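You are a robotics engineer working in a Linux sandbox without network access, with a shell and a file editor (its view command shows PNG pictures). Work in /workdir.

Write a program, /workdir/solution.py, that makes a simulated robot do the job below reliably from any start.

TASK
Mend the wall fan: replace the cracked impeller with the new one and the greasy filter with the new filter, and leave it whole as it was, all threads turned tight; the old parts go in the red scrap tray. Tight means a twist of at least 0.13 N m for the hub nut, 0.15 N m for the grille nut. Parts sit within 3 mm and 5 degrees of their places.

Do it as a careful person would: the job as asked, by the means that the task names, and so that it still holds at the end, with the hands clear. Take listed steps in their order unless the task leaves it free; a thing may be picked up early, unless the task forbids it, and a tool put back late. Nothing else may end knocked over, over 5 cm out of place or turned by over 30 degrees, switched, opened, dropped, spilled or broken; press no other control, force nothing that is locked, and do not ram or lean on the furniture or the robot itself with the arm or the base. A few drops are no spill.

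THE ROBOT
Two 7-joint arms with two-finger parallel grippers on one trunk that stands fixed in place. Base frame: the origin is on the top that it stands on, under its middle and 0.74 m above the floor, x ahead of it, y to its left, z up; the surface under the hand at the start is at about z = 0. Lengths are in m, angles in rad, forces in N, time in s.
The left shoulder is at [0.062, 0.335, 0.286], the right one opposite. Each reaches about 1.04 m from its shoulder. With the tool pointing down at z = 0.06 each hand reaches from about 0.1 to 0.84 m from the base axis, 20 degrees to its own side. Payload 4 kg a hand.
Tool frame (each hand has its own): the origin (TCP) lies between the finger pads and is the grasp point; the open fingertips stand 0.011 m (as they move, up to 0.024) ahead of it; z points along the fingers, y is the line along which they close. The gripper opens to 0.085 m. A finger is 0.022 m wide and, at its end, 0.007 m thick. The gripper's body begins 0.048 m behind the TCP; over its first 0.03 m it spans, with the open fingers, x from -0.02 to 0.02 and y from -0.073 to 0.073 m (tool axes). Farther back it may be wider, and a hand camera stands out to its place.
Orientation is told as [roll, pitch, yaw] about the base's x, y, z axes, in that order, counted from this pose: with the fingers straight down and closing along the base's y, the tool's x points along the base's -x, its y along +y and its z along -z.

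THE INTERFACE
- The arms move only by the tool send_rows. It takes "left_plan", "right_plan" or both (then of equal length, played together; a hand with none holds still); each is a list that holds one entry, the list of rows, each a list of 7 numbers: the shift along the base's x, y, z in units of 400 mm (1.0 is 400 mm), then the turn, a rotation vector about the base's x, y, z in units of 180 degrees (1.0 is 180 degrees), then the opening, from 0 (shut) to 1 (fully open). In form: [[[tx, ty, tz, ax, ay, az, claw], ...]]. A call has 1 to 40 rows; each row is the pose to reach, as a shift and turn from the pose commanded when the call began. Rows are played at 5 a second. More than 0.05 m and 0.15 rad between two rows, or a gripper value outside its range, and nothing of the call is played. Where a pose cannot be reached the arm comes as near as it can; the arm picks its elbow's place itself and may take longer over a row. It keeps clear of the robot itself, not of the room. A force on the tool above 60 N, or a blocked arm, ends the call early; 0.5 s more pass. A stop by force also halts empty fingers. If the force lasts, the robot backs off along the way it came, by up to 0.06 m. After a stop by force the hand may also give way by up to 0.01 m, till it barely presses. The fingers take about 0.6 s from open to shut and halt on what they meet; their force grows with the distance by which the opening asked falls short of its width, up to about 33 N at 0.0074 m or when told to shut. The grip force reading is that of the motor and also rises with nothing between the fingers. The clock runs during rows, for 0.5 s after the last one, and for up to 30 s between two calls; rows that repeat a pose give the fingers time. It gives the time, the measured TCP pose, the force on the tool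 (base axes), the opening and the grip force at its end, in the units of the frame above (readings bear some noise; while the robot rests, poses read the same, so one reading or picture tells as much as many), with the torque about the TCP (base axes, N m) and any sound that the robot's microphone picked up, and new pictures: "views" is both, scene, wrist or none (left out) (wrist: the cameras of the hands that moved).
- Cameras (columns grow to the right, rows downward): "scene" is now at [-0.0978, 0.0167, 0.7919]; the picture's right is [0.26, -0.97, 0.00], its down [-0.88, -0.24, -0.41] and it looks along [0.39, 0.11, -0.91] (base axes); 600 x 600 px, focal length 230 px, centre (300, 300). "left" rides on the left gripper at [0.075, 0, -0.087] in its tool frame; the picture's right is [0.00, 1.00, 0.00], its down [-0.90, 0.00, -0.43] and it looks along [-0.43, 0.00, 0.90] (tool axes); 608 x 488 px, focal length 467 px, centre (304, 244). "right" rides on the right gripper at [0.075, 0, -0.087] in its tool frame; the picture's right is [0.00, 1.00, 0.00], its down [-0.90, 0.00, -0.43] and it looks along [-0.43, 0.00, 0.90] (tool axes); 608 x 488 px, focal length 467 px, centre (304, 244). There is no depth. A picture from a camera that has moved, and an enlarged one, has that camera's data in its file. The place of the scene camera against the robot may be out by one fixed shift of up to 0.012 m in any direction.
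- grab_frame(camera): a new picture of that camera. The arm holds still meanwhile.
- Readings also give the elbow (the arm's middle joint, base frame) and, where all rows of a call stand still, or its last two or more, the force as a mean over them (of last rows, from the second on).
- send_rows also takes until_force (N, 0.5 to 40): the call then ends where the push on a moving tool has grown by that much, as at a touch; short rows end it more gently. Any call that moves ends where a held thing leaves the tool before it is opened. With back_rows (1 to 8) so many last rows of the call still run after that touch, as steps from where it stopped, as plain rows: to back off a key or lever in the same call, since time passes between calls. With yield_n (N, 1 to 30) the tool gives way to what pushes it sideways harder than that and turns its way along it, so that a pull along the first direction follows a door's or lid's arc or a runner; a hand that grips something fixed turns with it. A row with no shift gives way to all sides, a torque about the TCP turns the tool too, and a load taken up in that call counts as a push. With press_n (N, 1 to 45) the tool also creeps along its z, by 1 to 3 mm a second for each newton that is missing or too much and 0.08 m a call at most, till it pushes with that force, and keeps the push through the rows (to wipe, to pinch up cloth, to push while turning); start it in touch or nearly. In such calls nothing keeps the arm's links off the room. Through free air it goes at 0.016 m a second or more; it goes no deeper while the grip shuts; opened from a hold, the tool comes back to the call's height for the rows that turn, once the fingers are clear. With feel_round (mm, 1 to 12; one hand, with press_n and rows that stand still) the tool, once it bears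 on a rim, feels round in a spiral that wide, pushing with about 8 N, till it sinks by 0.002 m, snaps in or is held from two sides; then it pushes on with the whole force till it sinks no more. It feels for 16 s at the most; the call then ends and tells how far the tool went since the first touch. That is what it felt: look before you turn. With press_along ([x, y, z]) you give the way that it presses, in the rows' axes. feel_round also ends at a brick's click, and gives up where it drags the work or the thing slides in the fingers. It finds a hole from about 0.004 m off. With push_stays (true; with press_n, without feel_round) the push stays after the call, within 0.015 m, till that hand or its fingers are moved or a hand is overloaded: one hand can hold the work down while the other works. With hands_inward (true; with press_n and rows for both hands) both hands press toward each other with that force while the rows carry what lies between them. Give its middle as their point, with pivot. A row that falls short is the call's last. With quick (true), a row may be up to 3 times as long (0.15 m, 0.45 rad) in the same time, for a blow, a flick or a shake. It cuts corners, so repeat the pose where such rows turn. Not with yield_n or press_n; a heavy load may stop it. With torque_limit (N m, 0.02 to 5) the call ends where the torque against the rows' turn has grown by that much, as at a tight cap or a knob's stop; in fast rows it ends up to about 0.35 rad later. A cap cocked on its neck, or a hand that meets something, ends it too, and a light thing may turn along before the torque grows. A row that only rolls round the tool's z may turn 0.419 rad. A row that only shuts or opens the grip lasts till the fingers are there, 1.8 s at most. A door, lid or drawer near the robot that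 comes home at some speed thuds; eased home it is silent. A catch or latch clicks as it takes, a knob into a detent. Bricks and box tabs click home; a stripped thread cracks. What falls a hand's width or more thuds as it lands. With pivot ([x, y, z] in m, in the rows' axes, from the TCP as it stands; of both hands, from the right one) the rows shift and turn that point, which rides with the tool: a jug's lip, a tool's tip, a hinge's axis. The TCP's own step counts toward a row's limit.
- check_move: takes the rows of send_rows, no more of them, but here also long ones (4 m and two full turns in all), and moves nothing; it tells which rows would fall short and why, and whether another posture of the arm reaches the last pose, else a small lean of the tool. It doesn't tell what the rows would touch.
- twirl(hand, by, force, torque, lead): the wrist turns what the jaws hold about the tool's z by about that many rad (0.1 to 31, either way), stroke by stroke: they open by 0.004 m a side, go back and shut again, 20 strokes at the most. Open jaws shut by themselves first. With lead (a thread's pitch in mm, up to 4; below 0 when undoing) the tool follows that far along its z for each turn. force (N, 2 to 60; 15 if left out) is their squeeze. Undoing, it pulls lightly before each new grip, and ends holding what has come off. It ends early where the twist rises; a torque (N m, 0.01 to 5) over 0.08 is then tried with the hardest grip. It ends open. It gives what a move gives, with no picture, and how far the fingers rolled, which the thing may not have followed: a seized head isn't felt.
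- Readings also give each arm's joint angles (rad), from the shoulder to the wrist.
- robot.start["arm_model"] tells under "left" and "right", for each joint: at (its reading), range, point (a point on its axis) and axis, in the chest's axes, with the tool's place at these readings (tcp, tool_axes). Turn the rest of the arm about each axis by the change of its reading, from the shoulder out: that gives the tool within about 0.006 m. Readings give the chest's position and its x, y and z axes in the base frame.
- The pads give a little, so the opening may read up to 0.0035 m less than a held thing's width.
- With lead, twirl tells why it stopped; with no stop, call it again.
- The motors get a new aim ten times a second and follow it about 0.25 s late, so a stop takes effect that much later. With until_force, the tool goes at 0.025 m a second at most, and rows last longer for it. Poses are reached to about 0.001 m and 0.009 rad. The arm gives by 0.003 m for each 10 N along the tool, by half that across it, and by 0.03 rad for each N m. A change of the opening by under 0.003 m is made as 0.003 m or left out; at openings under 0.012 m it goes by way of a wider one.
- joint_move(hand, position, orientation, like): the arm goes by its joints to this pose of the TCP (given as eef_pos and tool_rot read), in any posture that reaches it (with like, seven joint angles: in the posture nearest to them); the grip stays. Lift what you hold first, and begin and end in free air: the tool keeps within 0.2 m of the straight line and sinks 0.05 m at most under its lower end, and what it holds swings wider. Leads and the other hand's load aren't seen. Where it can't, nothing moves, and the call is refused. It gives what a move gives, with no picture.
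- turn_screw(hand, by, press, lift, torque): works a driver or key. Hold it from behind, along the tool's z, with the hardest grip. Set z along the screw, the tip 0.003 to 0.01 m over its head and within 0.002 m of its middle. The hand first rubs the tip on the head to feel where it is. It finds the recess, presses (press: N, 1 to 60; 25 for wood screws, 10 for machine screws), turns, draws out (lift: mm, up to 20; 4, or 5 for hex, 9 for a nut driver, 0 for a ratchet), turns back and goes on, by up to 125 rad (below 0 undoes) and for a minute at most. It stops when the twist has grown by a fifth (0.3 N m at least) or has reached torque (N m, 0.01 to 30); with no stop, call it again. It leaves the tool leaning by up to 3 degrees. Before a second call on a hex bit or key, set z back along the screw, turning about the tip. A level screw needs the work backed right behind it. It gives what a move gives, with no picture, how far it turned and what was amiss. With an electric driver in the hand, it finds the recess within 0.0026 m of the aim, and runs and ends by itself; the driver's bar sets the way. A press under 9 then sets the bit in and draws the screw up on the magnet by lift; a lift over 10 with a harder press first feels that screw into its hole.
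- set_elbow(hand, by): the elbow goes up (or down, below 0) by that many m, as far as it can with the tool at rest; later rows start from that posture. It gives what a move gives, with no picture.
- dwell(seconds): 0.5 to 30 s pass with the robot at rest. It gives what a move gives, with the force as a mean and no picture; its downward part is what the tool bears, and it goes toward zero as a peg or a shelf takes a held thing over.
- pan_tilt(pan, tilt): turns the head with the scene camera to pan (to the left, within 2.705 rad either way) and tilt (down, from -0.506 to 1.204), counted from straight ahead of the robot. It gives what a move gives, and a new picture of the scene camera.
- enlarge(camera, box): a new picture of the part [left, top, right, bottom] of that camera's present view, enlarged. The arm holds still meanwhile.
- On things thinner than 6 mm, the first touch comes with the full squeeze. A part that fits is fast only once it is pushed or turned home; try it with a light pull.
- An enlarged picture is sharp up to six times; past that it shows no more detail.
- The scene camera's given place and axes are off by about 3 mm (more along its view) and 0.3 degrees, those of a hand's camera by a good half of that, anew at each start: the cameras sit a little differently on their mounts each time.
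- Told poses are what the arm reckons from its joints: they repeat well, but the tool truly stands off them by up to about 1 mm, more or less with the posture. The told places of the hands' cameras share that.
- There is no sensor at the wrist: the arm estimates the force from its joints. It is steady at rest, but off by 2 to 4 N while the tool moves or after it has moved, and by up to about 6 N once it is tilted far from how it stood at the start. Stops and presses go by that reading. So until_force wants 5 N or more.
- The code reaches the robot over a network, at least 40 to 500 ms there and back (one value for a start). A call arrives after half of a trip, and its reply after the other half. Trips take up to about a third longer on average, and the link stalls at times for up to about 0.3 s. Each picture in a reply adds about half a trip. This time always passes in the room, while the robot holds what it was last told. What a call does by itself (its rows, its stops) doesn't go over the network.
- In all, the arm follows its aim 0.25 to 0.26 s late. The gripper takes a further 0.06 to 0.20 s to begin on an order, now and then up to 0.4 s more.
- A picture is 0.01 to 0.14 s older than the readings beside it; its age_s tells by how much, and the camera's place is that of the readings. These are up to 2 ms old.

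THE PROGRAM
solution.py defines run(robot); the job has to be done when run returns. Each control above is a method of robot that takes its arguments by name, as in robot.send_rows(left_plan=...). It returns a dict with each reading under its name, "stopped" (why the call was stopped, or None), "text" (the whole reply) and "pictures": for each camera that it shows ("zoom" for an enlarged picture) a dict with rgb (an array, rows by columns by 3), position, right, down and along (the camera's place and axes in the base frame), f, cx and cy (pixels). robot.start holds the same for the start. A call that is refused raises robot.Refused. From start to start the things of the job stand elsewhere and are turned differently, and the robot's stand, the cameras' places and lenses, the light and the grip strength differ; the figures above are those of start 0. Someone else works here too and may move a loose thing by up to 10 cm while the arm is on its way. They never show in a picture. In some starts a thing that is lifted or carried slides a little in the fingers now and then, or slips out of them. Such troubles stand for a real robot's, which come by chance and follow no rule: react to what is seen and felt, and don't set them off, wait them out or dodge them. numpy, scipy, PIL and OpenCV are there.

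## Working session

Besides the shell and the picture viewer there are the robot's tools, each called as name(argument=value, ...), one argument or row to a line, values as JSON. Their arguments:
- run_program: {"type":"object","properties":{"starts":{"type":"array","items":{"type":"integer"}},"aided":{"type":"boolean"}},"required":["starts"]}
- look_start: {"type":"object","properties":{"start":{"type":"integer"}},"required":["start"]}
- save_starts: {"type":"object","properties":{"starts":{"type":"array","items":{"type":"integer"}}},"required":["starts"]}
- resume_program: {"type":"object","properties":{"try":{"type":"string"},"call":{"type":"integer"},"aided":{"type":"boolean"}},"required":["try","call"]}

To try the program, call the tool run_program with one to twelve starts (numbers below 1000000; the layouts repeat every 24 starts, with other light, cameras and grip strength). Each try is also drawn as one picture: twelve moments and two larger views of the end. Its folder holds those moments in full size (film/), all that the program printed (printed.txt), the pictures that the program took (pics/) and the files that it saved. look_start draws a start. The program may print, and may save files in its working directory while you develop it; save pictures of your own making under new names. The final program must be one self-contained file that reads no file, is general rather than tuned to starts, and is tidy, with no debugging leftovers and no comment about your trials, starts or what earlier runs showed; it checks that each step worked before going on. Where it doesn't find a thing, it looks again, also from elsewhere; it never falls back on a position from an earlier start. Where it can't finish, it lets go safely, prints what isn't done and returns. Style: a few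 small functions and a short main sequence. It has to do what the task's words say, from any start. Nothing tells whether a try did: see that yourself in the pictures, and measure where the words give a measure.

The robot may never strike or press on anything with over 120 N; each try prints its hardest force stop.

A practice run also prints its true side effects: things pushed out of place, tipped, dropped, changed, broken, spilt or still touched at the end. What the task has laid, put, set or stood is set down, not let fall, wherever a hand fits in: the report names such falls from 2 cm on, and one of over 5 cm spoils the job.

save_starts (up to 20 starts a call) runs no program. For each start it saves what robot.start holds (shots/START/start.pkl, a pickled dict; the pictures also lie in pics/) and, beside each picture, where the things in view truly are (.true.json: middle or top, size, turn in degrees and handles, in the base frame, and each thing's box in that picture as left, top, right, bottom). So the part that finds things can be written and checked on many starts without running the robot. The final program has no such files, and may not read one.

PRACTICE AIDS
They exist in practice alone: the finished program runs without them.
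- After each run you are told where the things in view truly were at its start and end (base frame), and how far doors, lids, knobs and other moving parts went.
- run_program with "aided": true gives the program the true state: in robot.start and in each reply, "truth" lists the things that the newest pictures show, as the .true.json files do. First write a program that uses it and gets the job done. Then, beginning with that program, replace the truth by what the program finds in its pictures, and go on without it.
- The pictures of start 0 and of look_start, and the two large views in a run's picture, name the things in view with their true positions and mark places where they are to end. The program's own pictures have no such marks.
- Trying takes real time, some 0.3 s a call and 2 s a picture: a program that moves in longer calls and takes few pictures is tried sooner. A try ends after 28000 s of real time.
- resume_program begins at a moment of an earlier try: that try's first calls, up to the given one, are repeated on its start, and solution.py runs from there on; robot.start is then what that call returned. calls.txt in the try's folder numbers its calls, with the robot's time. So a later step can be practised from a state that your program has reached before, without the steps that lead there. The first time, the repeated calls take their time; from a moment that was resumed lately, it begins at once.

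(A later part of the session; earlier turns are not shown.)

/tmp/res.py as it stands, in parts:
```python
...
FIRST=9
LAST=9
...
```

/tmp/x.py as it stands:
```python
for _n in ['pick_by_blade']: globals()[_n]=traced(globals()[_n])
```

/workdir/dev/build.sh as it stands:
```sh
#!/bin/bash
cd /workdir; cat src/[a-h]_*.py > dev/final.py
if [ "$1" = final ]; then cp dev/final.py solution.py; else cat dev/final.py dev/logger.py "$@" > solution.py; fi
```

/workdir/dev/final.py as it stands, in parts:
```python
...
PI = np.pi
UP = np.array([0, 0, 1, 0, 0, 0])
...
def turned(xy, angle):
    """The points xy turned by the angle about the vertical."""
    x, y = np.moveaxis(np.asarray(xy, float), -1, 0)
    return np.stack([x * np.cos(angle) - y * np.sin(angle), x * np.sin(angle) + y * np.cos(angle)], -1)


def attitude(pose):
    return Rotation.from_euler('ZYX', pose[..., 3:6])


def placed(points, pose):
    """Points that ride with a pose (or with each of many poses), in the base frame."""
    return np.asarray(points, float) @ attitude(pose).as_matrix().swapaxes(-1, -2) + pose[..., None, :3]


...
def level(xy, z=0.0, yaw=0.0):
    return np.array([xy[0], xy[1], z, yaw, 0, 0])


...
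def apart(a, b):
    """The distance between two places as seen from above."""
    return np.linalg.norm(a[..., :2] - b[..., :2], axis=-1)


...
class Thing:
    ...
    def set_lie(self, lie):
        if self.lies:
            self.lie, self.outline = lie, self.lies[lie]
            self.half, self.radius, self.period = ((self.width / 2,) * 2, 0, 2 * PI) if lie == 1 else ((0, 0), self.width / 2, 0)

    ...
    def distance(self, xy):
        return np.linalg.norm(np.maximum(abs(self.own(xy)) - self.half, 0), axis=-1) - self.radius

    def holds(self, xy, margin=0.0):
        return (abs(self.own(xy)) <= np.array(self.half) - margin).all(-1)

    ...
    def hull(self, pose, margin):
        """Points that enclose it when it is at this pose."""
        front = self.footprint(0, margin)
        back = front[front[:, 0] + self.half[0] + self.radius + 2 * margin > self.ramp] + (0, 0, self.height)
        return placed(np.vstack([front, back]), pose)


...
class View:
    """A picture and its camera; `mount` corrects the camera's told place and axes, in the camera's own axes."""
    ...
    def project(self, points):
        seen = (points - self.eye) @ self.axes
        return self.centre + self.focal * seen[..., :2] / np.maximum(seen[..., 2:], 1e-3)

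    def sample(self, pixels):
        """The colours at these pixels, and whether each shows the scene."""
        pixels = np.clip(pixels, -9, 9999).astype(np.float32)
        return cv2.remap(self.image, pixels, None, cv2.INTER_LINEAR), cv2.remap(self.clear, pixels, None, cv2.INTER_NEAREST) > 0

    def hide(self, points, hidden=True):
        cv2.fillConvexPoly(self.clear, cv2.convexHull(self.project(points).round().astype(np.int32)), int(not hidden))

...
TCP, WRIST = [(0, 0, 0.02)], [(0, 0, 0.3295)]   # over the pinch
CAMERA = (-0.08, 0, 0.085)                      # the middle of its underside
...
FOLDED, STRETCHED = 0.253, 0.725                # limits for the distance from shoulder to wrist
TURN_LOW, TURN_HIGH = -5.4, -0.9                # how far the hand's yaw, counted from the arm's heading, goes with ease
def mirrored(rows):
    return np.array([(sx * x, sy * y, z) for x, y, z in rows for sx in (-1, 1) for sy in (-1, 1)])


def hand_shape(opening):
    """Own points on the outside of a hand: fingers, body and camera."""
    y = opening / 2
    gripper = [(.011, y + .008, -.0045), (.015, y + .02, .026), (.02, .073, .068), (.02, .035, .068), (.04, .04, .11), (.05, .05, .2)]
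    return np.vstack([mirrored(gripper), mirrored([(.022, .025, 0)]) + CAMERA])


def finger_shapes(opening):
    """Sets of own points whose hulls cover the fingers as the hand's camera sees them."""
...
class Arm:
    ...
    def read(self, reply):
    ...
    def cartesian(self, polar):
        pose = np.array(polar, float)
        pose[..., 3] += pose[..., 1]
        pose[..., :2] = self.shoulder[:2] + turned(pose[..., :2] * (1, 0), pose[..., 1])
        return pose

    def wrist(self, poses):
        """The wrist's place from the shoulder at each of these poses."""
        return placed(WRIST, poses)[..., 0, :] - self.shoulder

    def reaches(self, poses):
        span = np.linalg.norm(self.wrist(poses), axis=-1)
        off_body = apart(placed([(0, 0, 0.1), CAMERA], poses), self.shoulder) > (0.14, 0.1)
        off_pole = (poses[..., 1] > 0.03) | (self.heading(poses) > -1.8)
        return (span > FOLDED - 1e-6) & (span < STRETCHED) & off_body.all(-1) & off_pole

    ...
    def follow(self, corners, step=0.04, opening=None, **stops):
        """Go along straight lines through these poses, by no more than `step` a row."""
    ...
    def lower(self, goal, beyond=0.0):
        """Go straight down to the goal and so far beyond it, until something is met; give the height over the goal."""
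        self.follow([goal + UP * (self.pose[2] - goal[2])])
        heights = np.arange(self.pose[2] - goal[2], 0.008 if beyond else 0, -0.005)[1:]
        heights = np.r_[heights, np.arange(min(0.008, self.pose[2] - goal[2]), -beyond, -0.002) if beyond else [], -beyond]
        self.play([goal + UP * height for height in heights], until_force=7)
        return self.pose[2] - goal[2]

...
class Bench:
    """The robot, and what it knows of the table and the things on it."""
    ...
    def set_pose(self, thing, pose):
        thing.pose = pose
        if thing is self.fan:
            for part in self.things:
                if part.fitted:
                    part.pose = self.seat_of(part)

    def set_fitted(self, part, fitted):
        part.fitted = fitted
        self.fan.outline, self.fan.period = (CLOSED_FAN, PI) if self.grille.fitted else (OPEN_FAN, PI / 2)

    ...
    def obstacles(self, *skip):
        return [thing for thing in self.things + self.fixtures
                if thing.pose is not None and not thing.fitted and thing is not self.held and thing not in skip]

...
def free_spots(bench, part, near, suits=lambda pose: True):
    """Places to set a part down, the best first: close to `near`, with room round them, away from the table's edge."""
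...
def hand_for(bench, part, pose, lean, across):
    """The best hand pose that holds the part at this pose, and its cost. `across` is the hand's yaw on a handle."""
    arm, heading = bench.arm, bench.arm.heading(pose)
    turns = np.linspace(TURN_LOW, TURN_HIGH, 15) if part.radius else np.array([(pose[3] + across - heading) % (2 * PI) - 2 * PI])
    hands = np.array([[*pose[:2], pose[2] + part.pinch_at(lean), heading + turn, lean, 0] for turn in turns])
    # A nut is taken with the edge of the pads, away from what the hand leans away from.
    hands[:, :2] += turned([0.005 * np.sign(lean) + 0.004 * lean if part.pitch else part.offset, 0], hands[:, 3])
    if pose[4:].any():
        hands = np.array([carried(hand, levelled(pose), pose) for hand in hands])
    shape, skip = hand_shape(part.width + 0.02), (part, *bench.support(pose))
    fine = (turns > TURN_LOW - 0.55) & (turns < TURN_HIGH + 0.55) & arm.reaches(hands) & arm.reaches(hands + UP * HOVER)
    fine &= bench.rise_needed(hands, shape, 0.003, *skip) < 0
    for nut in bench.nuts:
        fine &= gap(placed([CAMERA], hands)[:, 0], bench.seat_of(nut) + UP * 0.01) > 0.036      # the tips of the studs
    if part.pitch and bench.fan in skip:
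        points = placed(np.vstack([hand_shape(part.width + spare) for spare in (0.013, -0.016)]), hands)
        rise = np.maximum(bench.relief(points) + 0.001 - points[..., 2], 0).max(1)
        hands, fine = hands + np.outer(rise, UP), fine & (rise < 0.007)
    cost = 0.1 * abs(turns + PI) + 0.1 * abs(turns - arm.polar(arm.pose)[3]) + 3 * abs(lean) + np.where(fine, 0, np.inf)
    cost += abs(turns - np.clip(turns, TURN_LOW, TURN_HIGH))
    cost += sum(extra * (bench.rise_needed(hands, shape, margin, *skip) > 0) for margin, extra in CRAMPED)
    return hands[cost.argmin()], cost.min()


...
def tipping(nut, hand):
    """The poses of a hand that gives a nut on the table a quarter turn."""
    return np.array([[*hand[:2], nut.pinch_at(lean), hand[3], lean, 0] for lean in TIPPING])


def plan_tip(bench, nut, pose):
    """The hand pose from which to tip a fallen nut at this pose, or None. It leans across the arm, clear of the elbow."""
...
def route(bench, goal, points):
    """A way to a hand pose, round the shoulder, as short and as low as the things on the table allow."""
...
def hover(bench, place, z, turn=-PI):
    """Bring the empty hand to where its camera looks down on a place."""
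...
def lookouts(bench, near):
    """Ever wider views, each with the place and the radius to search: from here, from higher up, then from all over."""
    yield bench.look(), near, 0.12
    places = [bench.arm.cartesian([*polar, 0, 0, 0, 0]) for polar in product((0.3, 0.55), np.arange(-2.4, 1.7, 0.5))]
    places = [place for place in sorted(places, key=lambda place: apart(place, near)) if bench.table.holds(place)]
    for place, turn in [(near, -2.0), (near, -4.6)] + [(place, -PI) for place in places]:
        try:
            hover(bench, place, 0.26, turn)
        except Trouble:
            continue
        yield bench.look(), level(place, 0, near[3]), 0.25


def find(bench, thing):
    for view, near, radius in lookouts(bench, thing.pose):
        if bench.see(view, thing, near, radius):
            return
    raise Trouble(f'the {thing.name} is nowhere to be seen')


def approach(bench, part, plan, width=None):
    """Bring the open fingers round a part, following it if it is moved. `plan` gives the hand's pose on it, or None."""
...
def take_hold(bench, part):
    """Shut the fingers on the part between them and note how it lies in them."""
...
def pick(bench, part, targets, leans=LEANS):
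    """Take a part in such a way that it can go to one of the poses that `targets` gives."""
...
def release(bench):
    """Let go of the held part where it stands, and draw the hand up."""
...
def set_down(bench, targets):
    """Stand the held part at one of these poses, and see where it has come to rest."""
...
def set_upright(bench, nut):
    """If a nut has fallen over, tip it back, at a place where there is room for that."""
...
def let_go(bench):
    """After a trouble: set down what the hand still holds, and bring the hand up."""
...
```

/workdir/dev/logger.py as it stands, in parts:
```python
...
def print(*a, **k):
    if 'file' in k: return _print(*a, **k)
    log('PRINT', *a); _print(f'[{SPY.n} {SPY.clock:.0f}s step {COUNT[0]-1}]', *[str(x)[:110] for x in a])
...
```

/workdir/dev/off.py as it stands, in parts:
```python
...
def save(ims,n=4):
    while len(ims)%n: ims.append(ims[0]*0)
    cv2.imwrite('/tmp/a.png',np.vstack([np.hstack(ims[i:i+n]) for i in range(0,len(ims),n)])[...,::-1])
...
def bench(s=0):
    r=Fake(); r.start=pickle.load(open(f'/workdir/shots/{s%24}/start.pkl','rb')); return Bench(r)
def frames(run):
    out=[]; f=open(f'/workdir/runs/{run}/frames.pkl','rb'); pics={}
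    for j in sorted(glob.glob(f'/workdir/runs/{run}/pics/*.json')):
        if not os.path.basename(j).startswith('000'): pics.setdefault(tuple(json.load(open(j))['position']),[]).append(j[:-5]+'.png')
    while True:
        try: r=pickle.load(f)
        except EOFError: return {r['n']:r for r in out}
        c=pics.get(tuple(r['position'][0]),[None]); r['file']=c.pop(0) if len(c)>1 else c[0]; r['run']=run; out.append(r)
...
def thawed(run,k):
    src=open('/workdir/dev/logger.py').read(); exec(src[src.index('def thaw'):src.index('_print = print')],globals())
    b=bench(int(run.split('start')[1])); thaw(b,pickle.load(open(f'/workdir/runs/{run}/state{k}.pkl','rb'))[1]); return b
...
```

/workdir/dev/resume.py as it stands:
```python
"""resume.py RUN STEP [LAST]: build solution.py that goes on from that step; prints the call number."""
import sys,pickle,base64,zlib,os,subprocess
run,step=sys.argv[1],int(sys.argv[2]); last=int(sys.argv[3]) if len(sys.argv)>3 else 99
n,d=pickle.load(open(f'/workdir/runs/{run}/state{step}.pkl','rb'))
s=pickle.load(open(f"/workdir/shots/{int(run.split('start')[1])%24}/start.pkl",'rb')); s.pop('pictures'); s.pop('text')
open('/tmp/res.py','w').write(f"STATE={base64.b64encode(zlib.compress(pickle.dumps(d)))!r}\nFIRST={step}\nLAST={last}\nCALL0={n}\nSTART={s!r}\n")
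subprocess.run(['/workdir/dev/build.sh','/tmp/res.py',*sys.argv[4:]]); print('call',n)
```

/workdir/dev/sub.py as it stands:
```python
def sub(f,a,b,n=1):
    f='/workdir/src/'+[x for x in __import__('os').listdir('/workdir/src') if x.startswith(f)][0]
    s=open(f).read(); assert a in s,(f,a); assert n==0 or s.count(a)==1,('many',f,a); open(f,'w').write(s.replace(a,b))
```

View /tmp/a.png

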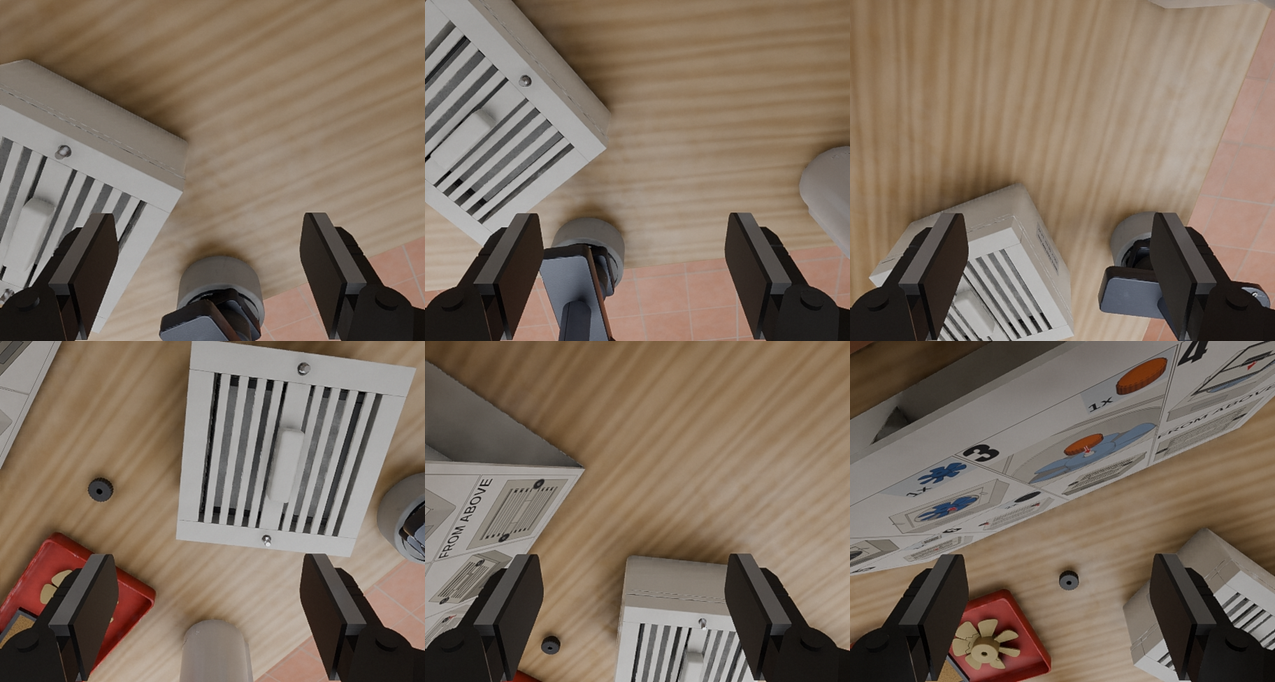

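```bash
cd /workdir; cat > /tmp/cov.py <<'E'
exec(open('/workdir/dev/off.py').read())
def cam(pose):
    R=attitude(pose).as_matrix(); T=np.diag([-1,1,-1])
    ax=lambda v:R@T@np.array(v)
    pic=dict(rgb=np.ones((488,608,3),np.uint8)*100,position=placed(TCP,pose)[0]+ax([.075,0,-.087]),right=ax([0,1,0]),down=ax([-.9,0,-.43]),along=ax([-.43,0,.9]),f=467,cx=304,cy=244)
    v=View(pic)
    for s in finger_shapes(0.07): v.hide(placed(s,pose))
    return v
def cover(b,plan):
    G=placed(np.dstack([*np.mgrid[-100:101,-100:101]*0.01,np.full((201,201),0.01)]).reshape(-1,3),b.table.pose); G=G[b.table.holds(G,0.01)]
    G=G[np.min([t.distance(G) for t in b.obstacles(*b.nuts,b.hub_nut,b.tray)],axis=0)>0.015]
    seen=np.zeros(len(G),int); n=0
    for r,h,turn in plan:
        place=b.arm.cartesian([r,h,0,0,0,0])
        if not b.table.holds(place): continue
        goals=[]; globals()['travel']=lambda bb,g,o=None:goals.append(g); hover(b,place,0.26,turn); g=goals[0]
        try: g=route(b,g,hand_shape(0.07))[-1]
        except Trouble: continue
        v=cam(g); n+=1
        for t in (b.fan,b.leaflet):
            H=t.hull(t.pose,0.0)
            if ((H-v.eye)@v.axes)[:,2].min()>0.01: v.hide(H)
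            else:
                P=np.vstack([a+(c-a)*s for a in H[::3] for c in H[::2] for s in np.linspace(0,1,9)]); P=P[((P-v.eye)@v.axes)[:,2]>0.02]
                if len(P): cv2.fillConvexPoly(v.clear,cv2.convexHull(np.clip(v.project(P),-5000,5000).round().astype(np.int32)),0)
        v.hide(np.vstack([b.arm.shoulder*(1,1,0)+mirrored([(.04,.04,0),(.04,.04,.1)])])) if ((b.arm.shoulder*(1,1,0.4)-v.eye)@v.axes)[2]>0.1 else None
        v.clear=cv2.erode(v.clear,np.ones((25,25)))
        seen+=v.sample(v.project(G)[None])[1][0]&(abs(G-place[:3])[:,:2].max(1)<0.25)
    return G,seen,n
A=[(r,h,-PI) for r in (0.3,0.55) for h in np.arange(-2.4,1.7,0.5)]
plans={'now':A,
 'side':A+[(0.6,h,-PI/2) for h in np.arange(-2.4,1.7,0.3)],
 'both':[(r,h,t) for r,t,st in ((0.3,-PI,0.5),(0.55,-PI,0.5),(0.58,-1.3,0.3),(0.3,-5.0,0.5),(0.5,-5.0,0.4)) for h in np.arange(-2.4,1.7,st)],
 'grid':[(r,h,t) for t in (-PI,-1.3,-5.0) for r in (0.3,0.58) for h in np.arange(-2.4,1.7,0.4)]}
ims=[]
for s in (72,77,78,80):
    b=thawed(f'060_start{s}',13); row=[]
    for name,plan in plans.items():
        G,seen,n=cover(b,plan); near=apart(G,b.arm.shoulder)<0.85
        print(s,name,n,'%.3f'%(seen[near]>0).mean(),end=' | ')
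        im=np.zeros((300,380,3),np.uint8)
        for p,k,m in zip(G,seen,near): cv2.circle(im,(int(230-p[1]*200),int(220-p[0]*200)),1,(0,min(120+40*int(k),255),0) if k else (255,0,0) if m else (90,90,90),-1)
        ims.append(im)
    print()
save(ims,4)
E
python3 /tmp/cov.py
```

```text
72 now 12 0.679 | 72 side 20 0.857 | 72 both 36 0.881 | 72 grid 44 0.929 | 
77 now 10 0.608 | 77 side 19 0.877 | 77 both 32 0.905 | 77 grid 41 0.919 | 
78 now 10 0.577 | 78 side 19 0.882 | 78 both 32 0.918 | 78 grid 41 0.900 | 
80 now 13 0.707 | 80 side 23 0.908 | 80 both 39 0.910 | 80 grid 50 0.956 | 
```

View /tmp/a.png

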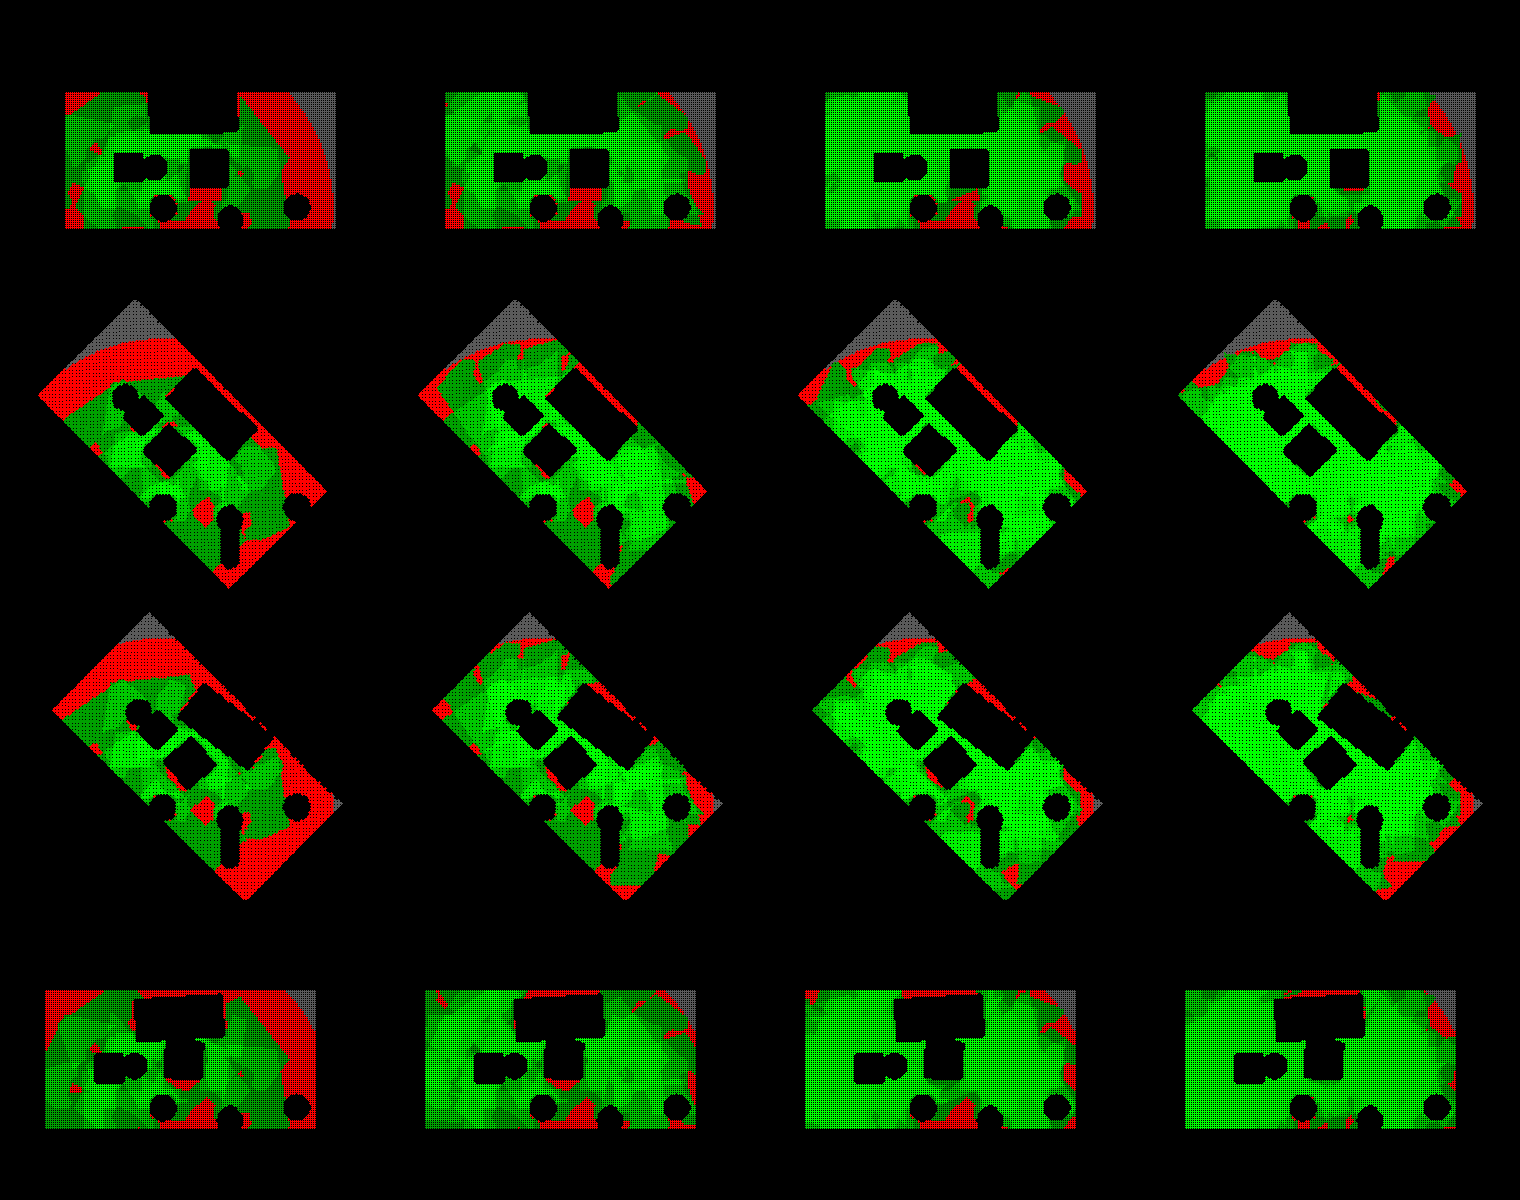

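```bash
cd /workdir; python3 - <<'E'
import sys; sys.path.insert(0,'dev')
from sub import sub
sub('g',"product((0.3, 0.55), np.arange(-2.4, 1.7, 0.5))","product((0.3, 0.58), np.arange(-2.4, 1.7, 0.4))")
sub('g',"""    for place, turn in [(near, -2.0), (near, -4.6)] + [(place, -PI) for place in places]:""","""    for turn, place in [(-2.0, near), (-4.6, near), *product((-PI, -1.3, -5.0), places)]:""")
sub('d',"""    def reaches(self, poses):
        span = np.linalg.norm(self.wrist(poses), axis=-1)
        off_body = apart(placed([(0, 0, 0.1), CAMERA], poses), self.shoulder) > (0.14, 0.1)
""","""    def reaches(self, poses, margin=-1e-6):
        span = np.linalg.norm(self.wrist(poses), axis=-1)
        off_body = apart(placed([(0, 0, 0.1), CAMERA], poses), self.shoulder) - margin > (0.14, 0.1)
""")
sub('d',"(span > FOLDED - 1e-6) & (span < STRETCHED) &","(span > FOLDED + margin) & (span < STRETCHED - margin) &")
sub('f',"""    cost += abs(turns - np.clip(turns, TURN_LOW, TURN_HIGH))
""","""    cost += abs(turns - np.clip(turns, TURN_LOW, TURN_HIGH)) + 0.3 * ~arm.reaches(hands, 0.005)
""")
E
echo "LAST=3" > /tmp/x.py; dev/build.sh /tmp/x.py
```

```text
(no output)
```

run_program(
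  starts=[92],
  aided=true,
)

```text
start 92: the program ran to its end; ended at 325 s after 87 calls; force stops 0; side effects: none; picture: runs/062_start92/film.png
truly, at the start (base frame, m): fan housing middle [0.167, 0.147, 0.055], turned -59.0 degrees; new impeller middle [0.052, -0.127, 0.012], turned 66.0 degrees; new filter middle [0.346, -0.229, 0.011], turned 38.0 degrees; fan grille middle [0.167, 0.147, 0.097], turned -59.0 degrees; grille nut middle [0.128, 0.211, 0.107], turned -59.0 degrees; grille nut middle [0.206, 0.084, 0.107], turned -59.0 degrees; greasy filter middle [0.167, 0.147, 0.083], turned -59.0 degrees; red scrap tray top [0.26, 0.44, 0.004], turned -90.0 degrees; leaflet middle [0.525, 0.171, 0.133], turned -88.0 degrees; red scrap tray middle [0.26, 0.44, 0.013], turned -90.0 degrees
truly, at the end (base frame, m): fan housing middle [0.208, 0.05, 0.055], turned -58.0 degrees; new impeller middle [0.052, -0.127, 0.012], turned 66.0 degrees; new filter middle [0.346, -0.229, 0.011], turned 38.0 degrees; fan grille middle [0.208, 0.05, 0.097], turned -58.0 degrees; grille nut middle [0.18, -0.185, 0.008], turned -31.0 degrees; grille nut middle [0.247, -0.013, 0.107], turned -58.0 degrees; greasy filter middle [0.208, 0.05, 0.083], turned -58.0 degrees
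[87 325s step 16] The fan is mended.
```

```bash
cd /workdir; tail -2 runs/061_start92/calls.txt; cat > /tmp/x.py <<'E'
CALL0=655; FIRST=13; LAST=13
_thaw0=thaw
def thaw(b,d):
    _thaw0(b,d); b.arm.read(SPY.start); b.arm.opening=b.arm.width
    for p,pose in ((b.old_impeller,level((0.26,0.377),0.004)),(b.old_filter,level((0.258,0.505),0.004,PI/2)),(b.nuts[0],level((0.2,-0.06))),(b.nuts[1],level((0.321,0.214)))):
        b.set_fitted(p,False); p.pose=pose
    for p in (b.new_filter,b.new_impeller): b.set_fitted(p,True)
    b.set_pose(b.fan,b.fan.pose); b.troubled=True
E
python3 dev/resume.py 062_start92 3 3 /tmp/x.py
```

```text
654 2040.9 s send_rows
655 2042.7 s joint_move
call 45
```

resume_program(
  try="061_start92",
  call=655,
  aided=true,
)

```text
start 92: the program ran to its end; ended at 2312 s after 72 calls; force stops 0; side effects: wf filter old was dropped, not set down; picture: runs/063_start92/film.png
truly, at the start (base frame, m): fan housing middle [0.167, 0.147, 0.055], turned -59.0 degrees; new impeller middle [0.052, -0.127, 0.012], turned 66.0 degrees; new filter middle [0.346, -0.229, 0.011], turned 38.0 degrees; fan grille middle [0.167, 0.147, 0.097], turned -59.0 degrees; grille nut middle [0.128, 0.211, 0.107], turned -59.0 degrees; grille nut middle [0.206, 0.084, 0.107], turned -59.0 degrees; greasy filter middle [0.167, 0.147, 0.083], turned -59.0 degrees; red scrap tray top [0.26, 0.44, 0.004], turned -90.0 degrees; leaflet middle [0.525, 0.171, 0.133], turned -88.0 degrees; red scrap tray middle [0.26, 0.44, 0.013], turned -90.0 degrees
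truly, at the end (base frame, m): fan housing middle [0.207, 0.052, 0.055], turned -59.0 degrees; new filter middle [0.206, 0.052, 0.083], turned 121.0 degrees; fan grille middle [0.208, 0.052, 0.097], turned -59.0 degrees; grille nut middle [0.169, 0.115, 0.107], turned 177.0 degrees; cracked impeller middle [0.245, 0.378, 0.032], turned 15.0 degrees; greasy filter middle [0.258, 0.264, 0.028], turned 29.0 degrees; red scrap tray top [0.26, 0.44, 0.004], turned -90.0 degrees; leaflet middle [0.525, 0.171, 0.133], turned -88.0 degrees; red scrap tray middle [0.26, 0.44, 0.013], turned -90.0 degrees
[727 2311s step 16] The fan is mended.
```

```bash
cd /workdir; python3 - <<'E'
exec(open('/workdir/dev/off.py').read())
for n,r in frames('063_start92').items():
    print(n,np.round(r['pose'],2),[(t['name'][:3],t['centre']) for t in r['truth'] or [] if t['name'] in('greasy filter','cracked impeller') and 'centre' in t])
E
grep -v "^\[.*\] *<" runs/063_start92/log.txt | sed 's/  */ /g; s/tz [-0-9.]* //; s/send_ left_=/rows /' | head -64 | cut -c1-190
```

```text
667 [ 0.2  -0.07  0.14 -4.71 -0.08  0.  ] [('gre', [0.258, 0.264, 0.028])]
671 [ 0.22 -0.06  0.26 -3.23 -0.   -0.  ] [('gre', [0.258, 0.264, 0.028])]
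673 [ 0.17 -0.21  0.1  -3.87  0.    0.  ] [('gre', [0.258, 0.264, 0.028])]
677 [ 0.17 -0.21  0.01 -3.88  0.   -0.  ] [('gre', [0.258, 0.264, 0.028])]
679 [ 0.17 -0.21  0.01 -3.88  0.    0.  ] [('gre', [0.258, 0.264, 0.028])]
682 [ 0.1  -0.15  0.02 -4.31  0.   -0.  ] [('gre', [0.258, 0.264, 0.028])]
687 [ 0.1  -0.15  0.1  -4.31  0.    0.01] [('gre', [0.258, 0.264, 0.028])]
689 [ 0.1  -0.15  0.1  -4.31  0.   -0.  ] [('gre', [0.258, 0.264, 0.028])]
693 [ 0.1  -0.15  0.01 -4.31  0.   -0.  ] [('gre', [0.258, 0.264, 0.028])]
695 [ 0.1  -0.15  0.01 -4.31 -0.01 -0.  ] [('gre', [0.258, 0.264, 0.028])]
699 [ 0.17  0.11  0.15 -2.01 -0.    0.  ] [('gre', [0.258, 0.264, 0.028])]
727 [ 0.17  0.12  0.16 -2.54 -0.    0.  ] [('gre', [0.258, 0.264, 0.028])]
[ 655 2046.5] ===== 13 put_on grille nut
[ 655 2046.5] > let_go 
[ 656 2048.0] . rows 1 (-105.9 619.2 350.6 | -1.035 0.000 -0.004) f [-0.8, -0.7, -0.8] w 0.0852 el [-2.03 0.05 0.06 1.66 0. 1.43 -0.01] 
[ 657 2048.9] . rows 1 (-105.8 618.9 371.5 | -1.035 0.002 -0.004) f [0.1, 0.4, -0.1] w 0.0852 el [-2.03 0.04 0.07 1.61 0. 1.49 -0.01] 
[ 657 2048.9] > fetch grille nut
[ 657 2048.9] > set_upright grille nut
[ 657 2048.9] > pick grille nut 
[ 657 2048.9] > approach grille nut 
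[ 657 2048.9] > travel (200.1 -65.3 97.4 | -4.702 -0.080 0.000) 0.06
[ 658 2053.6] . rows 12 (115.9 511.9 146.4 | -1.957 -0.023 -0.009) f [-1.1, 0.1, 0.1] w 0.0604 el [-1.53 0.03 -0.27 2.47 0.03 0.67 0.05] 
[ 659 2056.0] . rows 8 (247.2 422.3 146.2 | -2.864 -0.040 0.000) f [-1.5, -1.2, -1.4] w 0.0604 el [-1.14 0.12 -0.74 2.4 0.13 0.7 0.02] 
[ 660 2058.1] . joint (247.3 422.5 146.2 | -2.861 -0.038 0.004) f [-1.2, 1.3, -0.1] w 0.0604 el [-0.86 0.09 -0.43 2.41 0.06 0.69 0.1 ] 
[ 661 2059.9] . joint (247.2 422.3 146.0 | -2.861 -0.040 0.004) f [-0.6, 0.7, 0.2] w 0.0604 el [-0.44 0.07 0.02 2.42 0. 0.69 0.18] 
[ 662 2062.5] . rows 8 (272.7 245.0 164.8 | 2.492 -0.057 -0.005) f [-2.2, 0.2, 0.4] w 0.0604 el [ 0.04 0.1 -0.39 2.31 0.08 0.8 0.17] 
[ 663 2064.4] . joint (272.6 245.3 164.8 | 2.496 -0.056 -0.003) f [-1.3, 0.4, -0.8] w 0.0604 el [ 0.3 0.08 -0.1 2.32 0.04 0.8 0.22] 
[ 664 2067.4] . rows 10 (199.9 -67.4 163.0 | 1.576 -0.086 0.000) f [-1.0, 0.5, 1.6] w 0.0604 el [ 1. 0.51 -0.35 1.72 0.22 1.03 0.12] 
[ 665 2068.8] . joint (199.8 -67.6 162.8 | 1.578 -0.084 0.000) f [-1.1, 0.3, -0.6] w 0.0604 el [ 1.14 0.49 -0.16 1.73 0.12 1.01 0.22] 
[ 666 2070.3] . joint (200.0 -67.8 162.7 | 1.578 -0.084 0.002) f [-1.9, -0.7, 0.0] w 0.0604 el [ 1.29 0.48 0.06 1.74 -0. 1.01 0.33] 
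[ 666 2070.3] > find grille nut
[ 667 2070.3] > hover (200.0 -60.0 0.0 | 0.000 0.000 0.000) 0.26 -2
[ 667 2070.3] > travel (219.9 -61.8 260.0 | -3.230 0.000 0.000) 0.07
[ 668 2076.1] . rows 14 (219.3 -60.9 280.6 | 3.055 -0.004 -0.001) f [-1.1, -0.1, -1.2] w 0.0704 el [ 1.49 0.31 0.43 1.6 -0.13 1.27 -0.96] 
[ 669 2077.6] . joint (219.5 -60.5 280.2 | 3.051 -0.005 -0.003) f [-1.2, -0.6, -0.7] w 0.0704 el [ 1.34 0.3 0.22 1.59 -0.07 1.26 -1.02] 
[ 670 2079.1] . joint (219.3 -60.6 280.3 | 3.051 -0.004 -0.001) f [-0.8, -0.4, -0.3] w 0.0704 el [ 1.17 0.3 -0.01 1.59 0. 1.26 -1.09] 
[ 671 2079.1] > travel (170.6 -205.6 96.2 | -3.876 0.000 0.000) 0.06
[ 672 2086.9] . rows 9 (171.6 -205.7 116.6 | 2.410 0.000 0.000) f [-0.1, -1.3, -0.3] w 0.0604 el [ 1.27 0.75 -0.17 1.4 0.13 1. -0.74] 
[ 672 2086.9] > find grille nut
[ 674 2091.0] . rows 1 (169.6 -207.1 116.3 | 2.410 0.000 0.000) f [-2.7, 0.2, -0.4] w 0.0404 el [ 1.27 0.75 -0.17 1.4 0.13 1. -0.74] 
[ 675 2092.0] . rows 1 (170.4 -205.7 116.1 | 2.410 0.000 0.000) f [-1.2, 0.7, -0.5] w 0.0404 el [ 1.27 0.75 -0.17 1.4 0.13 1. -0.74] 
[ 676 2096.4] . rows 18 until=7 (170.7 -206.4 28.9 | 2.402 0.000 -0.002) f [-0.5, 1.5, -1.7] w 0.0404 el [ 1.28 0.88 -0.14 1.46 0.16 0.81 -0.74] 
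[ 677 2096.4] > take_hold grille nut
[ 678 2098.2] . rows 1 (170.8 -206.7 29.4 | 2.402 0.000 0.000) f [-0.7, 1.4, -1.4] w 0.0268 el [ 1.28 0.88 -0.14 1.46 0.16 0.81 -0.74] 
[ 679 2098.2] > lift 
[ 680 2100.0] . rows 3 until=10 (170.7 -206.2 41.9 | 2.402 0.000 0.000) f [-0.6, -0.7, -0.8] w 0.0268 el [ 1.28 0.86 -0.15 1.46 0.15 0.83 -0.74] 
[ 680 2100.0] > set_down 
[ 680 2100.0] > travel (100.2 -145.4 24.2 | -4.316 0.000 0.000)
[ 681 2101.8] . rows 4 (100.3 -145.1 44.1 | 1.969 0.004 -0.002) f [-0.2, 0.9, -0.2] w 0.0268 el [ 1.33 0.75 -0.25 1.74 0.27 0.69 -0.55] 
[ 683 2103.2] . rows 1 (99.6 -145.2 43.7 | 1.962 -0.007 -0.003) f [-1.1, 0.3, -0.4] w 0.0268 el [ 1.32 0.76 -0.25 1.72 0.27 0.7 -0.54] 
[ 684 2105.8] . rows 10 until=7 (100.3 -146.5 29.5 | 1.972 0.000 0.007) f [-1.1, 0.0, 0.6] w 0.0268 el [ 1.32 0.78 -0.25 1.74 0.27 0.66 -0.55] stopped in row 9 (left hand): the force on the 
[ 684 2105.8] > release 
[ 685 2106.9] . rows 1 (100.4 -146.5 29.4 | 1.970 0.000 0.007) f [-1.1, -0.1, 0.2] w 0.0412 el [ 1.32 0.78 -0.25 1.74 0.27 0.66 -0.55] 
[ 686 2108.7] . rows 5 (100.0 -146.2 119.7 | 1.972 0.002 0.009) f [-0.2, -0.1, -1.3] w 0.0412 el [ 1.29 0.62 -0.3 1.67 0.22 0.88 -0.5 ] 
[ 686 2108.7] > find grille nut
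[ 687 2108.7] > set_upright grille nut
[ 687 2108.7] > pick grille nut 
[ 687 2108.7] > approach grille nut 
[ 687 2108.7] > travel (100.5 -145.9 97.9 | -4.315 0.000 0.000) 0.06
[ 688 2111.9] . rows 1 (100.9 -146.3 118.1 | 1.972 0.001 -0.002) f [-1.0, -0.2, -1.0] w 0.0604 el [ 1.3 0.63 -0.29 1.67 0.22 0.88 -0.51] 
[ 688 2111.9] > find grille nut
[ 690 2114.8] . rows 1 (100.5 -145.3 117.9 | 1.964 0.002 -0.002) f [-2.5, -0.6, -1.4] w 0.0404 el [ 1.29 0.63 -0.3 1.67 0.23 0.88 -0.5 ] 
[ 691 2115.8] . rows 1 (100.9 -146.2 117.9 | 1.964 0.002 -0.002) f [-1.0, 0.0, -1.2] w 0.0404 el [ 1.29 0.63 -0.3 1.67 0.23 0.88 -0.5 ] 
[ 692 2120.1] . rows 18 until=7 (99.5 -146.3 28.2 | 1.971 0.000 -0.002) f [-1.2, 0.6, -0.4] w 0.0404 el [ 1.33 0.78 -0.24 1.74 0.28 0.66 -0.56] 
[ 693 2120.1] > take_hold grille nut
[ 694 2121.9] . rows 1 (99.5 -146.3 28.2 | 1.970 -0.007 -0.003) f [-0.5, 0.6, 0.5] w 0.0268 el [ 1.33 0.79 -0.24 1.72 0.28 0.67 -0.55] 
[ 695 2121.9] > lift 
[ 696 2123.8] . rows 3 until=10 (99.7 -146.4 40.2 | 1.972 -0.007 -0.003) f [-0.9, -0.5, -0.9] w 0.0268 el [ 1.33 0.76 -0.25 1.72 0.27 0.7 -0.55] 
[ 696 2123.8] > lower_into_seat grille nut
[ 696 2123.8] > travel (170.5 112.6 148.4 | -2.011 -0.007 -0.003)
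[ 697 2125.1] . rows 2 (99.7 -146.0 92.0 | 1.970 -0.007 -0.003) f [-3.0, -0.2, -2.0] w 0.0268 el [ 1.31 0.67 -0.28 1.68 0.24 0.82 -0.52] 
[ 698 2130.0] . rows 20 (170.6 112.6 167.4 | -2.011 -0.002 0.002) f [-0.5, -1.0, 0.1] w 0.0268 el [ 1.26 0.06 0.18 2.33 -0.02 0.75 -2.21] 
[ 700 2132.1] . rows 1 (169.5 114.3 167.5 | -2.011 -0.007 -0.004) f [0.3, -0.3, -2.0] w 0.0268 el [ 1.26 0.06 0.18 2.33 -0.03 0.75 -2.18] 
[ 701 2135.5] . rows 13 until=7 (169.3 115.3 133.2 | -2.011 -0.007 -0.004) f [-1.5, -1.6, -0.4] w 0.0268 el [ 1.24 0.15 0.18 2.4 -0.06 0.6 -2.15] stopped in row 13 (left hand): the force on 
[ 701 2135.5] > start_thread grille nut
[ 702 2143.2] . rows 35 (168.3 114.8 132.4 | -0.229 -0.009 -0.004) f [-1.1, 3.1, 0.8] w 0.0268 el [ 0.52 0.2 -0.66 2.38 0.23 0.6 2. ] 
```

```bash
cd /workdir; ls runs/063_start92/film; python3 - <<'E'
import glob,cv2,numpy as np
fs=sorted(glob.glob('/workdir/runs/063_start92/film/*.png'))[:12]
ims=[cv2.resize(cv2.imread(f)[170:400,100:460],None,fx=1.0,fy=1.0) for f in fs]
for im,f in zip(ims,fs): cv2.putText(im,f.split('/')[-1],(5,20),0,0.6,(0,0,0),2)
while len(ims)%4: ims.append(ims[0]*0)
cv2.imwrite('/tmp/a.png',np.vstack([np.hstack(ims[i:i+4]) for i in range(0,len(ims),4)]))
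E
```

```text
00_0s.png
01_55s.png
02_95s.png
03_210s.png
04_347s.png
05_551s.png
06_769s.png
07_1074s.png
08_1339s.png
09_1654s.png
10_1937s.png
11_2312s.png
```

View /tmp/a.png

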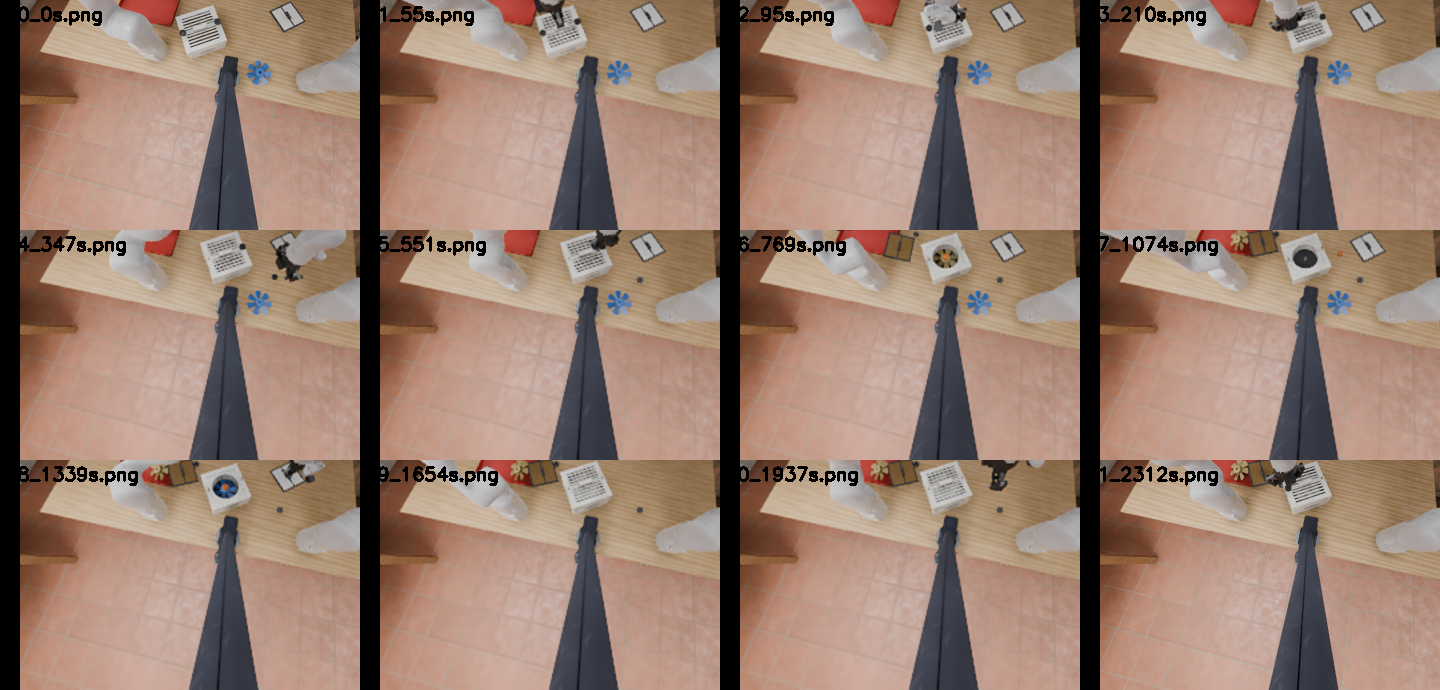

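```bash
cd /workdir; cat > dev/far.py <<'E'
def trial(bench, nut):
    for loc in LOCS:
        bench.troubled = True; old = nut.pose.copy()
        try:
            nut.set_lie(2); _see = Bench.see
            hand = plan_tip(bench, nut, nut.pose); nut.set_lie(0)
            approach(bench, nut, lambda: plan_tip(bench, nut, nut.pose)); take_hold(bench, nut)
            hands = tipping(nut, bench.arm.pose); bench.arm.follow(hands + UP * 0.015, 0.01); nut.set_lie(1)
            bench.hold = level(hands[-1], 0, hands[-1, 3]), hands[-1]; bench.arm.lower(hands[-1], 0.003); release(bench)
            hover(bench, nut.pose, 0.11); find(bench, nut)
            T = [level(loc, 0, y) for y in np.random.permutation(np.arange(0, 2 * PI, 0.3))]
            pick(bench, nut, lambda: T); set_down(bench, T)
        except Trouble as t:
            print('staging', loc, t); let_go(bench); set_upright(bench, nut); continue
        print('staged', fm(nut.pose), nut.lie); nut.set_lie(0); nut.pose = old
        for k in range(3):
            try:
                if k: let_go(bench)
                hover(bench, old, 0.2); find(bench, nut); print('found', fm(nut.pose), nut.lie)
                set_upright(bench, nut); print('upright', fm(nut.pose)); break
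            except Trouble as t: print('T', t)
        else: return
def take_off(bench, part):
    if part is bench.nuts[1]: trial(bench, bench.nuts[0])
FIRST = LAST = 4
E
cat > /tmp/x.py <<'E'
LOCS=[(0.513,-0.172),(0.06,0.11),(0.33,-0.39),(0.52,0.82),(0.45,0.42)]
CALL0=87
_thaw0=thaw
def thaw(b,d):
    _thaw0(b,d); b.arm.read(SPY.start); b.arm.opening=b.arm.width
    b.set_fitted(b.nuts[0],False); b.nuts[0].pose=level((0.18,-0.185))
E
python3 dev/resume.py 062_start92 3 3 /tmp/x.py dev/far.py; tail -1 runs/062_start92/calls.txt
```

```text
call 45
87 325.2 s grab_frame
```

resume_program(
  try="062_start92",
  call=87,
  aided=true,
)

```text
start 92: the program ran to its end; ended at 336 s after 10 calls; force stops 0; side effects: none; picture: runs/064_start92/film.png
truly, at the start (base frame, m): fan housing middle [0.167, 0.147, 0.055], turned -59.0 degrees; new impeller middle [0.052, -0.127, 0.012], turned 66.0 degrees; new filter middle [0.346, -0.229, 0.011], turned 38.0 degrees; fan grille middle [0.167, 0.147, 0.097], turned -59.0 degrees; grille nut middle [0.128, 0.211, 0.107], turned -59.0 degrees; grille nut middle [0.206, 0.084, 0.107], turned -59.0 degrees; greasy filter middle [0.167, 0.147, 0.083], turned -59.0 degrees; red scrap tray top [0.26, 0.44, 0.004], turned -90.0 degrees; leaflet middle [0.525, 0.171, 0.133], turned -88.0 degrees; red scrap tray middle [0.26, 0.44, 0.013], turned -90.0 degrees
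truly, at the end (base frame, m): fan housing middle [0.208, 0.05, 0.055], turned -58.0 degrees; new impeller middle [0.052, -0.127, 0.012], turned 66.0 degrees; new filter middle [0.346, -0.229, 0.011], turned 38.0 degrees; fan grille middle [0.208, 0.05, 0.097], turned -58.0 degrees; grille nut middle [0.18, -0.185, 0.008], turned -31.0 degrees; grille nut middle [0.247, -0.013, 0.107], turned -58.0 degrees; greasy filter middle [0.208, 0.05, 0.083], turned -58.0 degrees
[87 325s step 4] staging (0.513, -0.172) there is no way to grip the grille nut
[89 328s step 4] staging (0.06, 0.11) there is no way to grip the grille nut
[91 330s step 4] staging (0.33, -0.39) there is no way to grip the grille nut
[93 332s step 4] staging (0.52, 0.82) there is no way to grip the grille nut
[95 334s step 4] staging (0.45, 0.42) there is no way to grip the grille nut
[97 336s step 16] The fan is mended.
```

```bash
cd /workdir; python3 - <<'E'
s=open('dev/far.py').read()
s=s.replace("""            nut.set_lie(2); _see = Bench.see
            hand = plan_tip(bench, nut, nut.pose); nut.set_lie(0)
""","""            if plan_tip(bench, nut, nut.pose) is None:
                S = free_spots(bench, nut, nut.pose, lambda p: all(plan_tip(bench, nut, p + level(turned([0.01, 0], k * PI / 2))) is not None for k in range(4)))[:10]
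                pick(bench, nut, lambda: S); set_down(bench, S)
""").replace("old = nut.pose.copy()","old = level((0.2, -0.1))")
open('dev/far.py','w').write(s)
E
python3 dev/resume.py 062_start92 3 3 /tmp/x.py dev/far.py
```

```text
call 45
```

resume_program(
  try="062_start92",
  call=87,
  aided=true,
)

```text
start 92: the program ran to its end; ended at 2173 s after 736 calls; force stops 0; side effects: none; picture: runs/065_start92/film.png
truly, at the start (base frame, m): fan housing middle [0.167, 0.147, 0.055], turned -59.0 degrees; new impeller middle [0.052, -0.127, 0.012], turned 66.0 degrees; new filter middle [0.346, -0.229, 0.011], turned 38.0 degrees; fan grille middle [0.167, 0.147, 0.097], turned -59.0 degrees; grille nut middle [0.128, 0.211, 0.107], turned -59.0 degrees; grille nut middle [0.206, 0.084, 0.107], turned -59.0 degrees; greasy filter middle [0.167, 0.147, 0.083], turned -59.0 degrees; red scrap tray top [0.26, 0.44, 0.004], turned -90.0 degrees; leaflet middle [0.525, 0.171, 0.133], turned -88.0 degrees; red scrap tray middle [0.26, 0.44, 0.013], turned -90.0 degrees
truly, at the end (base frame, m): fan housing middle [0.208, 0.05, 0.055], turned -58.0 degrees; new impeller middle [0.052, -0.127, 0.012], turned 66.0 degrees; new filter middle [0.346, -0.229, 0.011], turned 38.0 degrees; fan grille middle [0.208, 0.05, 0.097], turned -58.0 degrees; grille nut middle [0.341, 0.669, 0.008], turned 62.0 degrees; grille nut middle [0.247, -0.013, 0.107], turned -58.0 degrees; greasy filter middle [0.208, 0.05, 0.083], turned -58.0 degrees; red scrap tray top [0.26, 0.44, 0.004], turned -90.0 degrees; red scrap tray middle [0.26, 0.44, 0.013], turned -90.0 degrees
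[143 428s step 4] staged (511.7 -172.6 0.2 | -9.271 0.000 0.000) 1
[162 486s step 4] found (511.9 -172.3 1.1 | -2.977 0.000 0.000) 1
[197 581s step 4] upright (195.9 -165.1 0.9 | -3.153 0.000 0.000)
[219 622s step 4] staging (0.06, 0.11) there is no way to grip the grille nut
[306 839s step 4] staged (335.1 -399.3 1.6 | -8.661 0.000 0.000) 1
[438 1210s step 4] T the grille nut is nowhere to be seen
[447 1230s step 4] found (89.6 122.2 2.3 | 0.572 0.000 0.000) 1
[560 1552s step 4] upright (197.2 -178.1 1.2 | -3.120 0.000 0.000)
[622 1669s step 4] staged (526.6 820.4 0.2 | -7.177 0.000 0.000) 1
[670 1804s step 4] found (526.2 820.7 2.3 | -0.881 0.000 0.000) 1
[709 1900s step 4] upright (105.7 770.7 0.9 | -0.009 0.000 0.000)
[750 1982s step 4] staged (448.0 417.6 2.6 | -2.674 0.000 0.000) 1
[780 2067s step 4] found (448.1 417.6 0.9 | -2.673 0.000 0.000) 1
[823 2173s step 4] upright (341.1 669.3 1.3 | -3.443 0.000 0.000)
[823 2173s step 16] The fan is mended.
```

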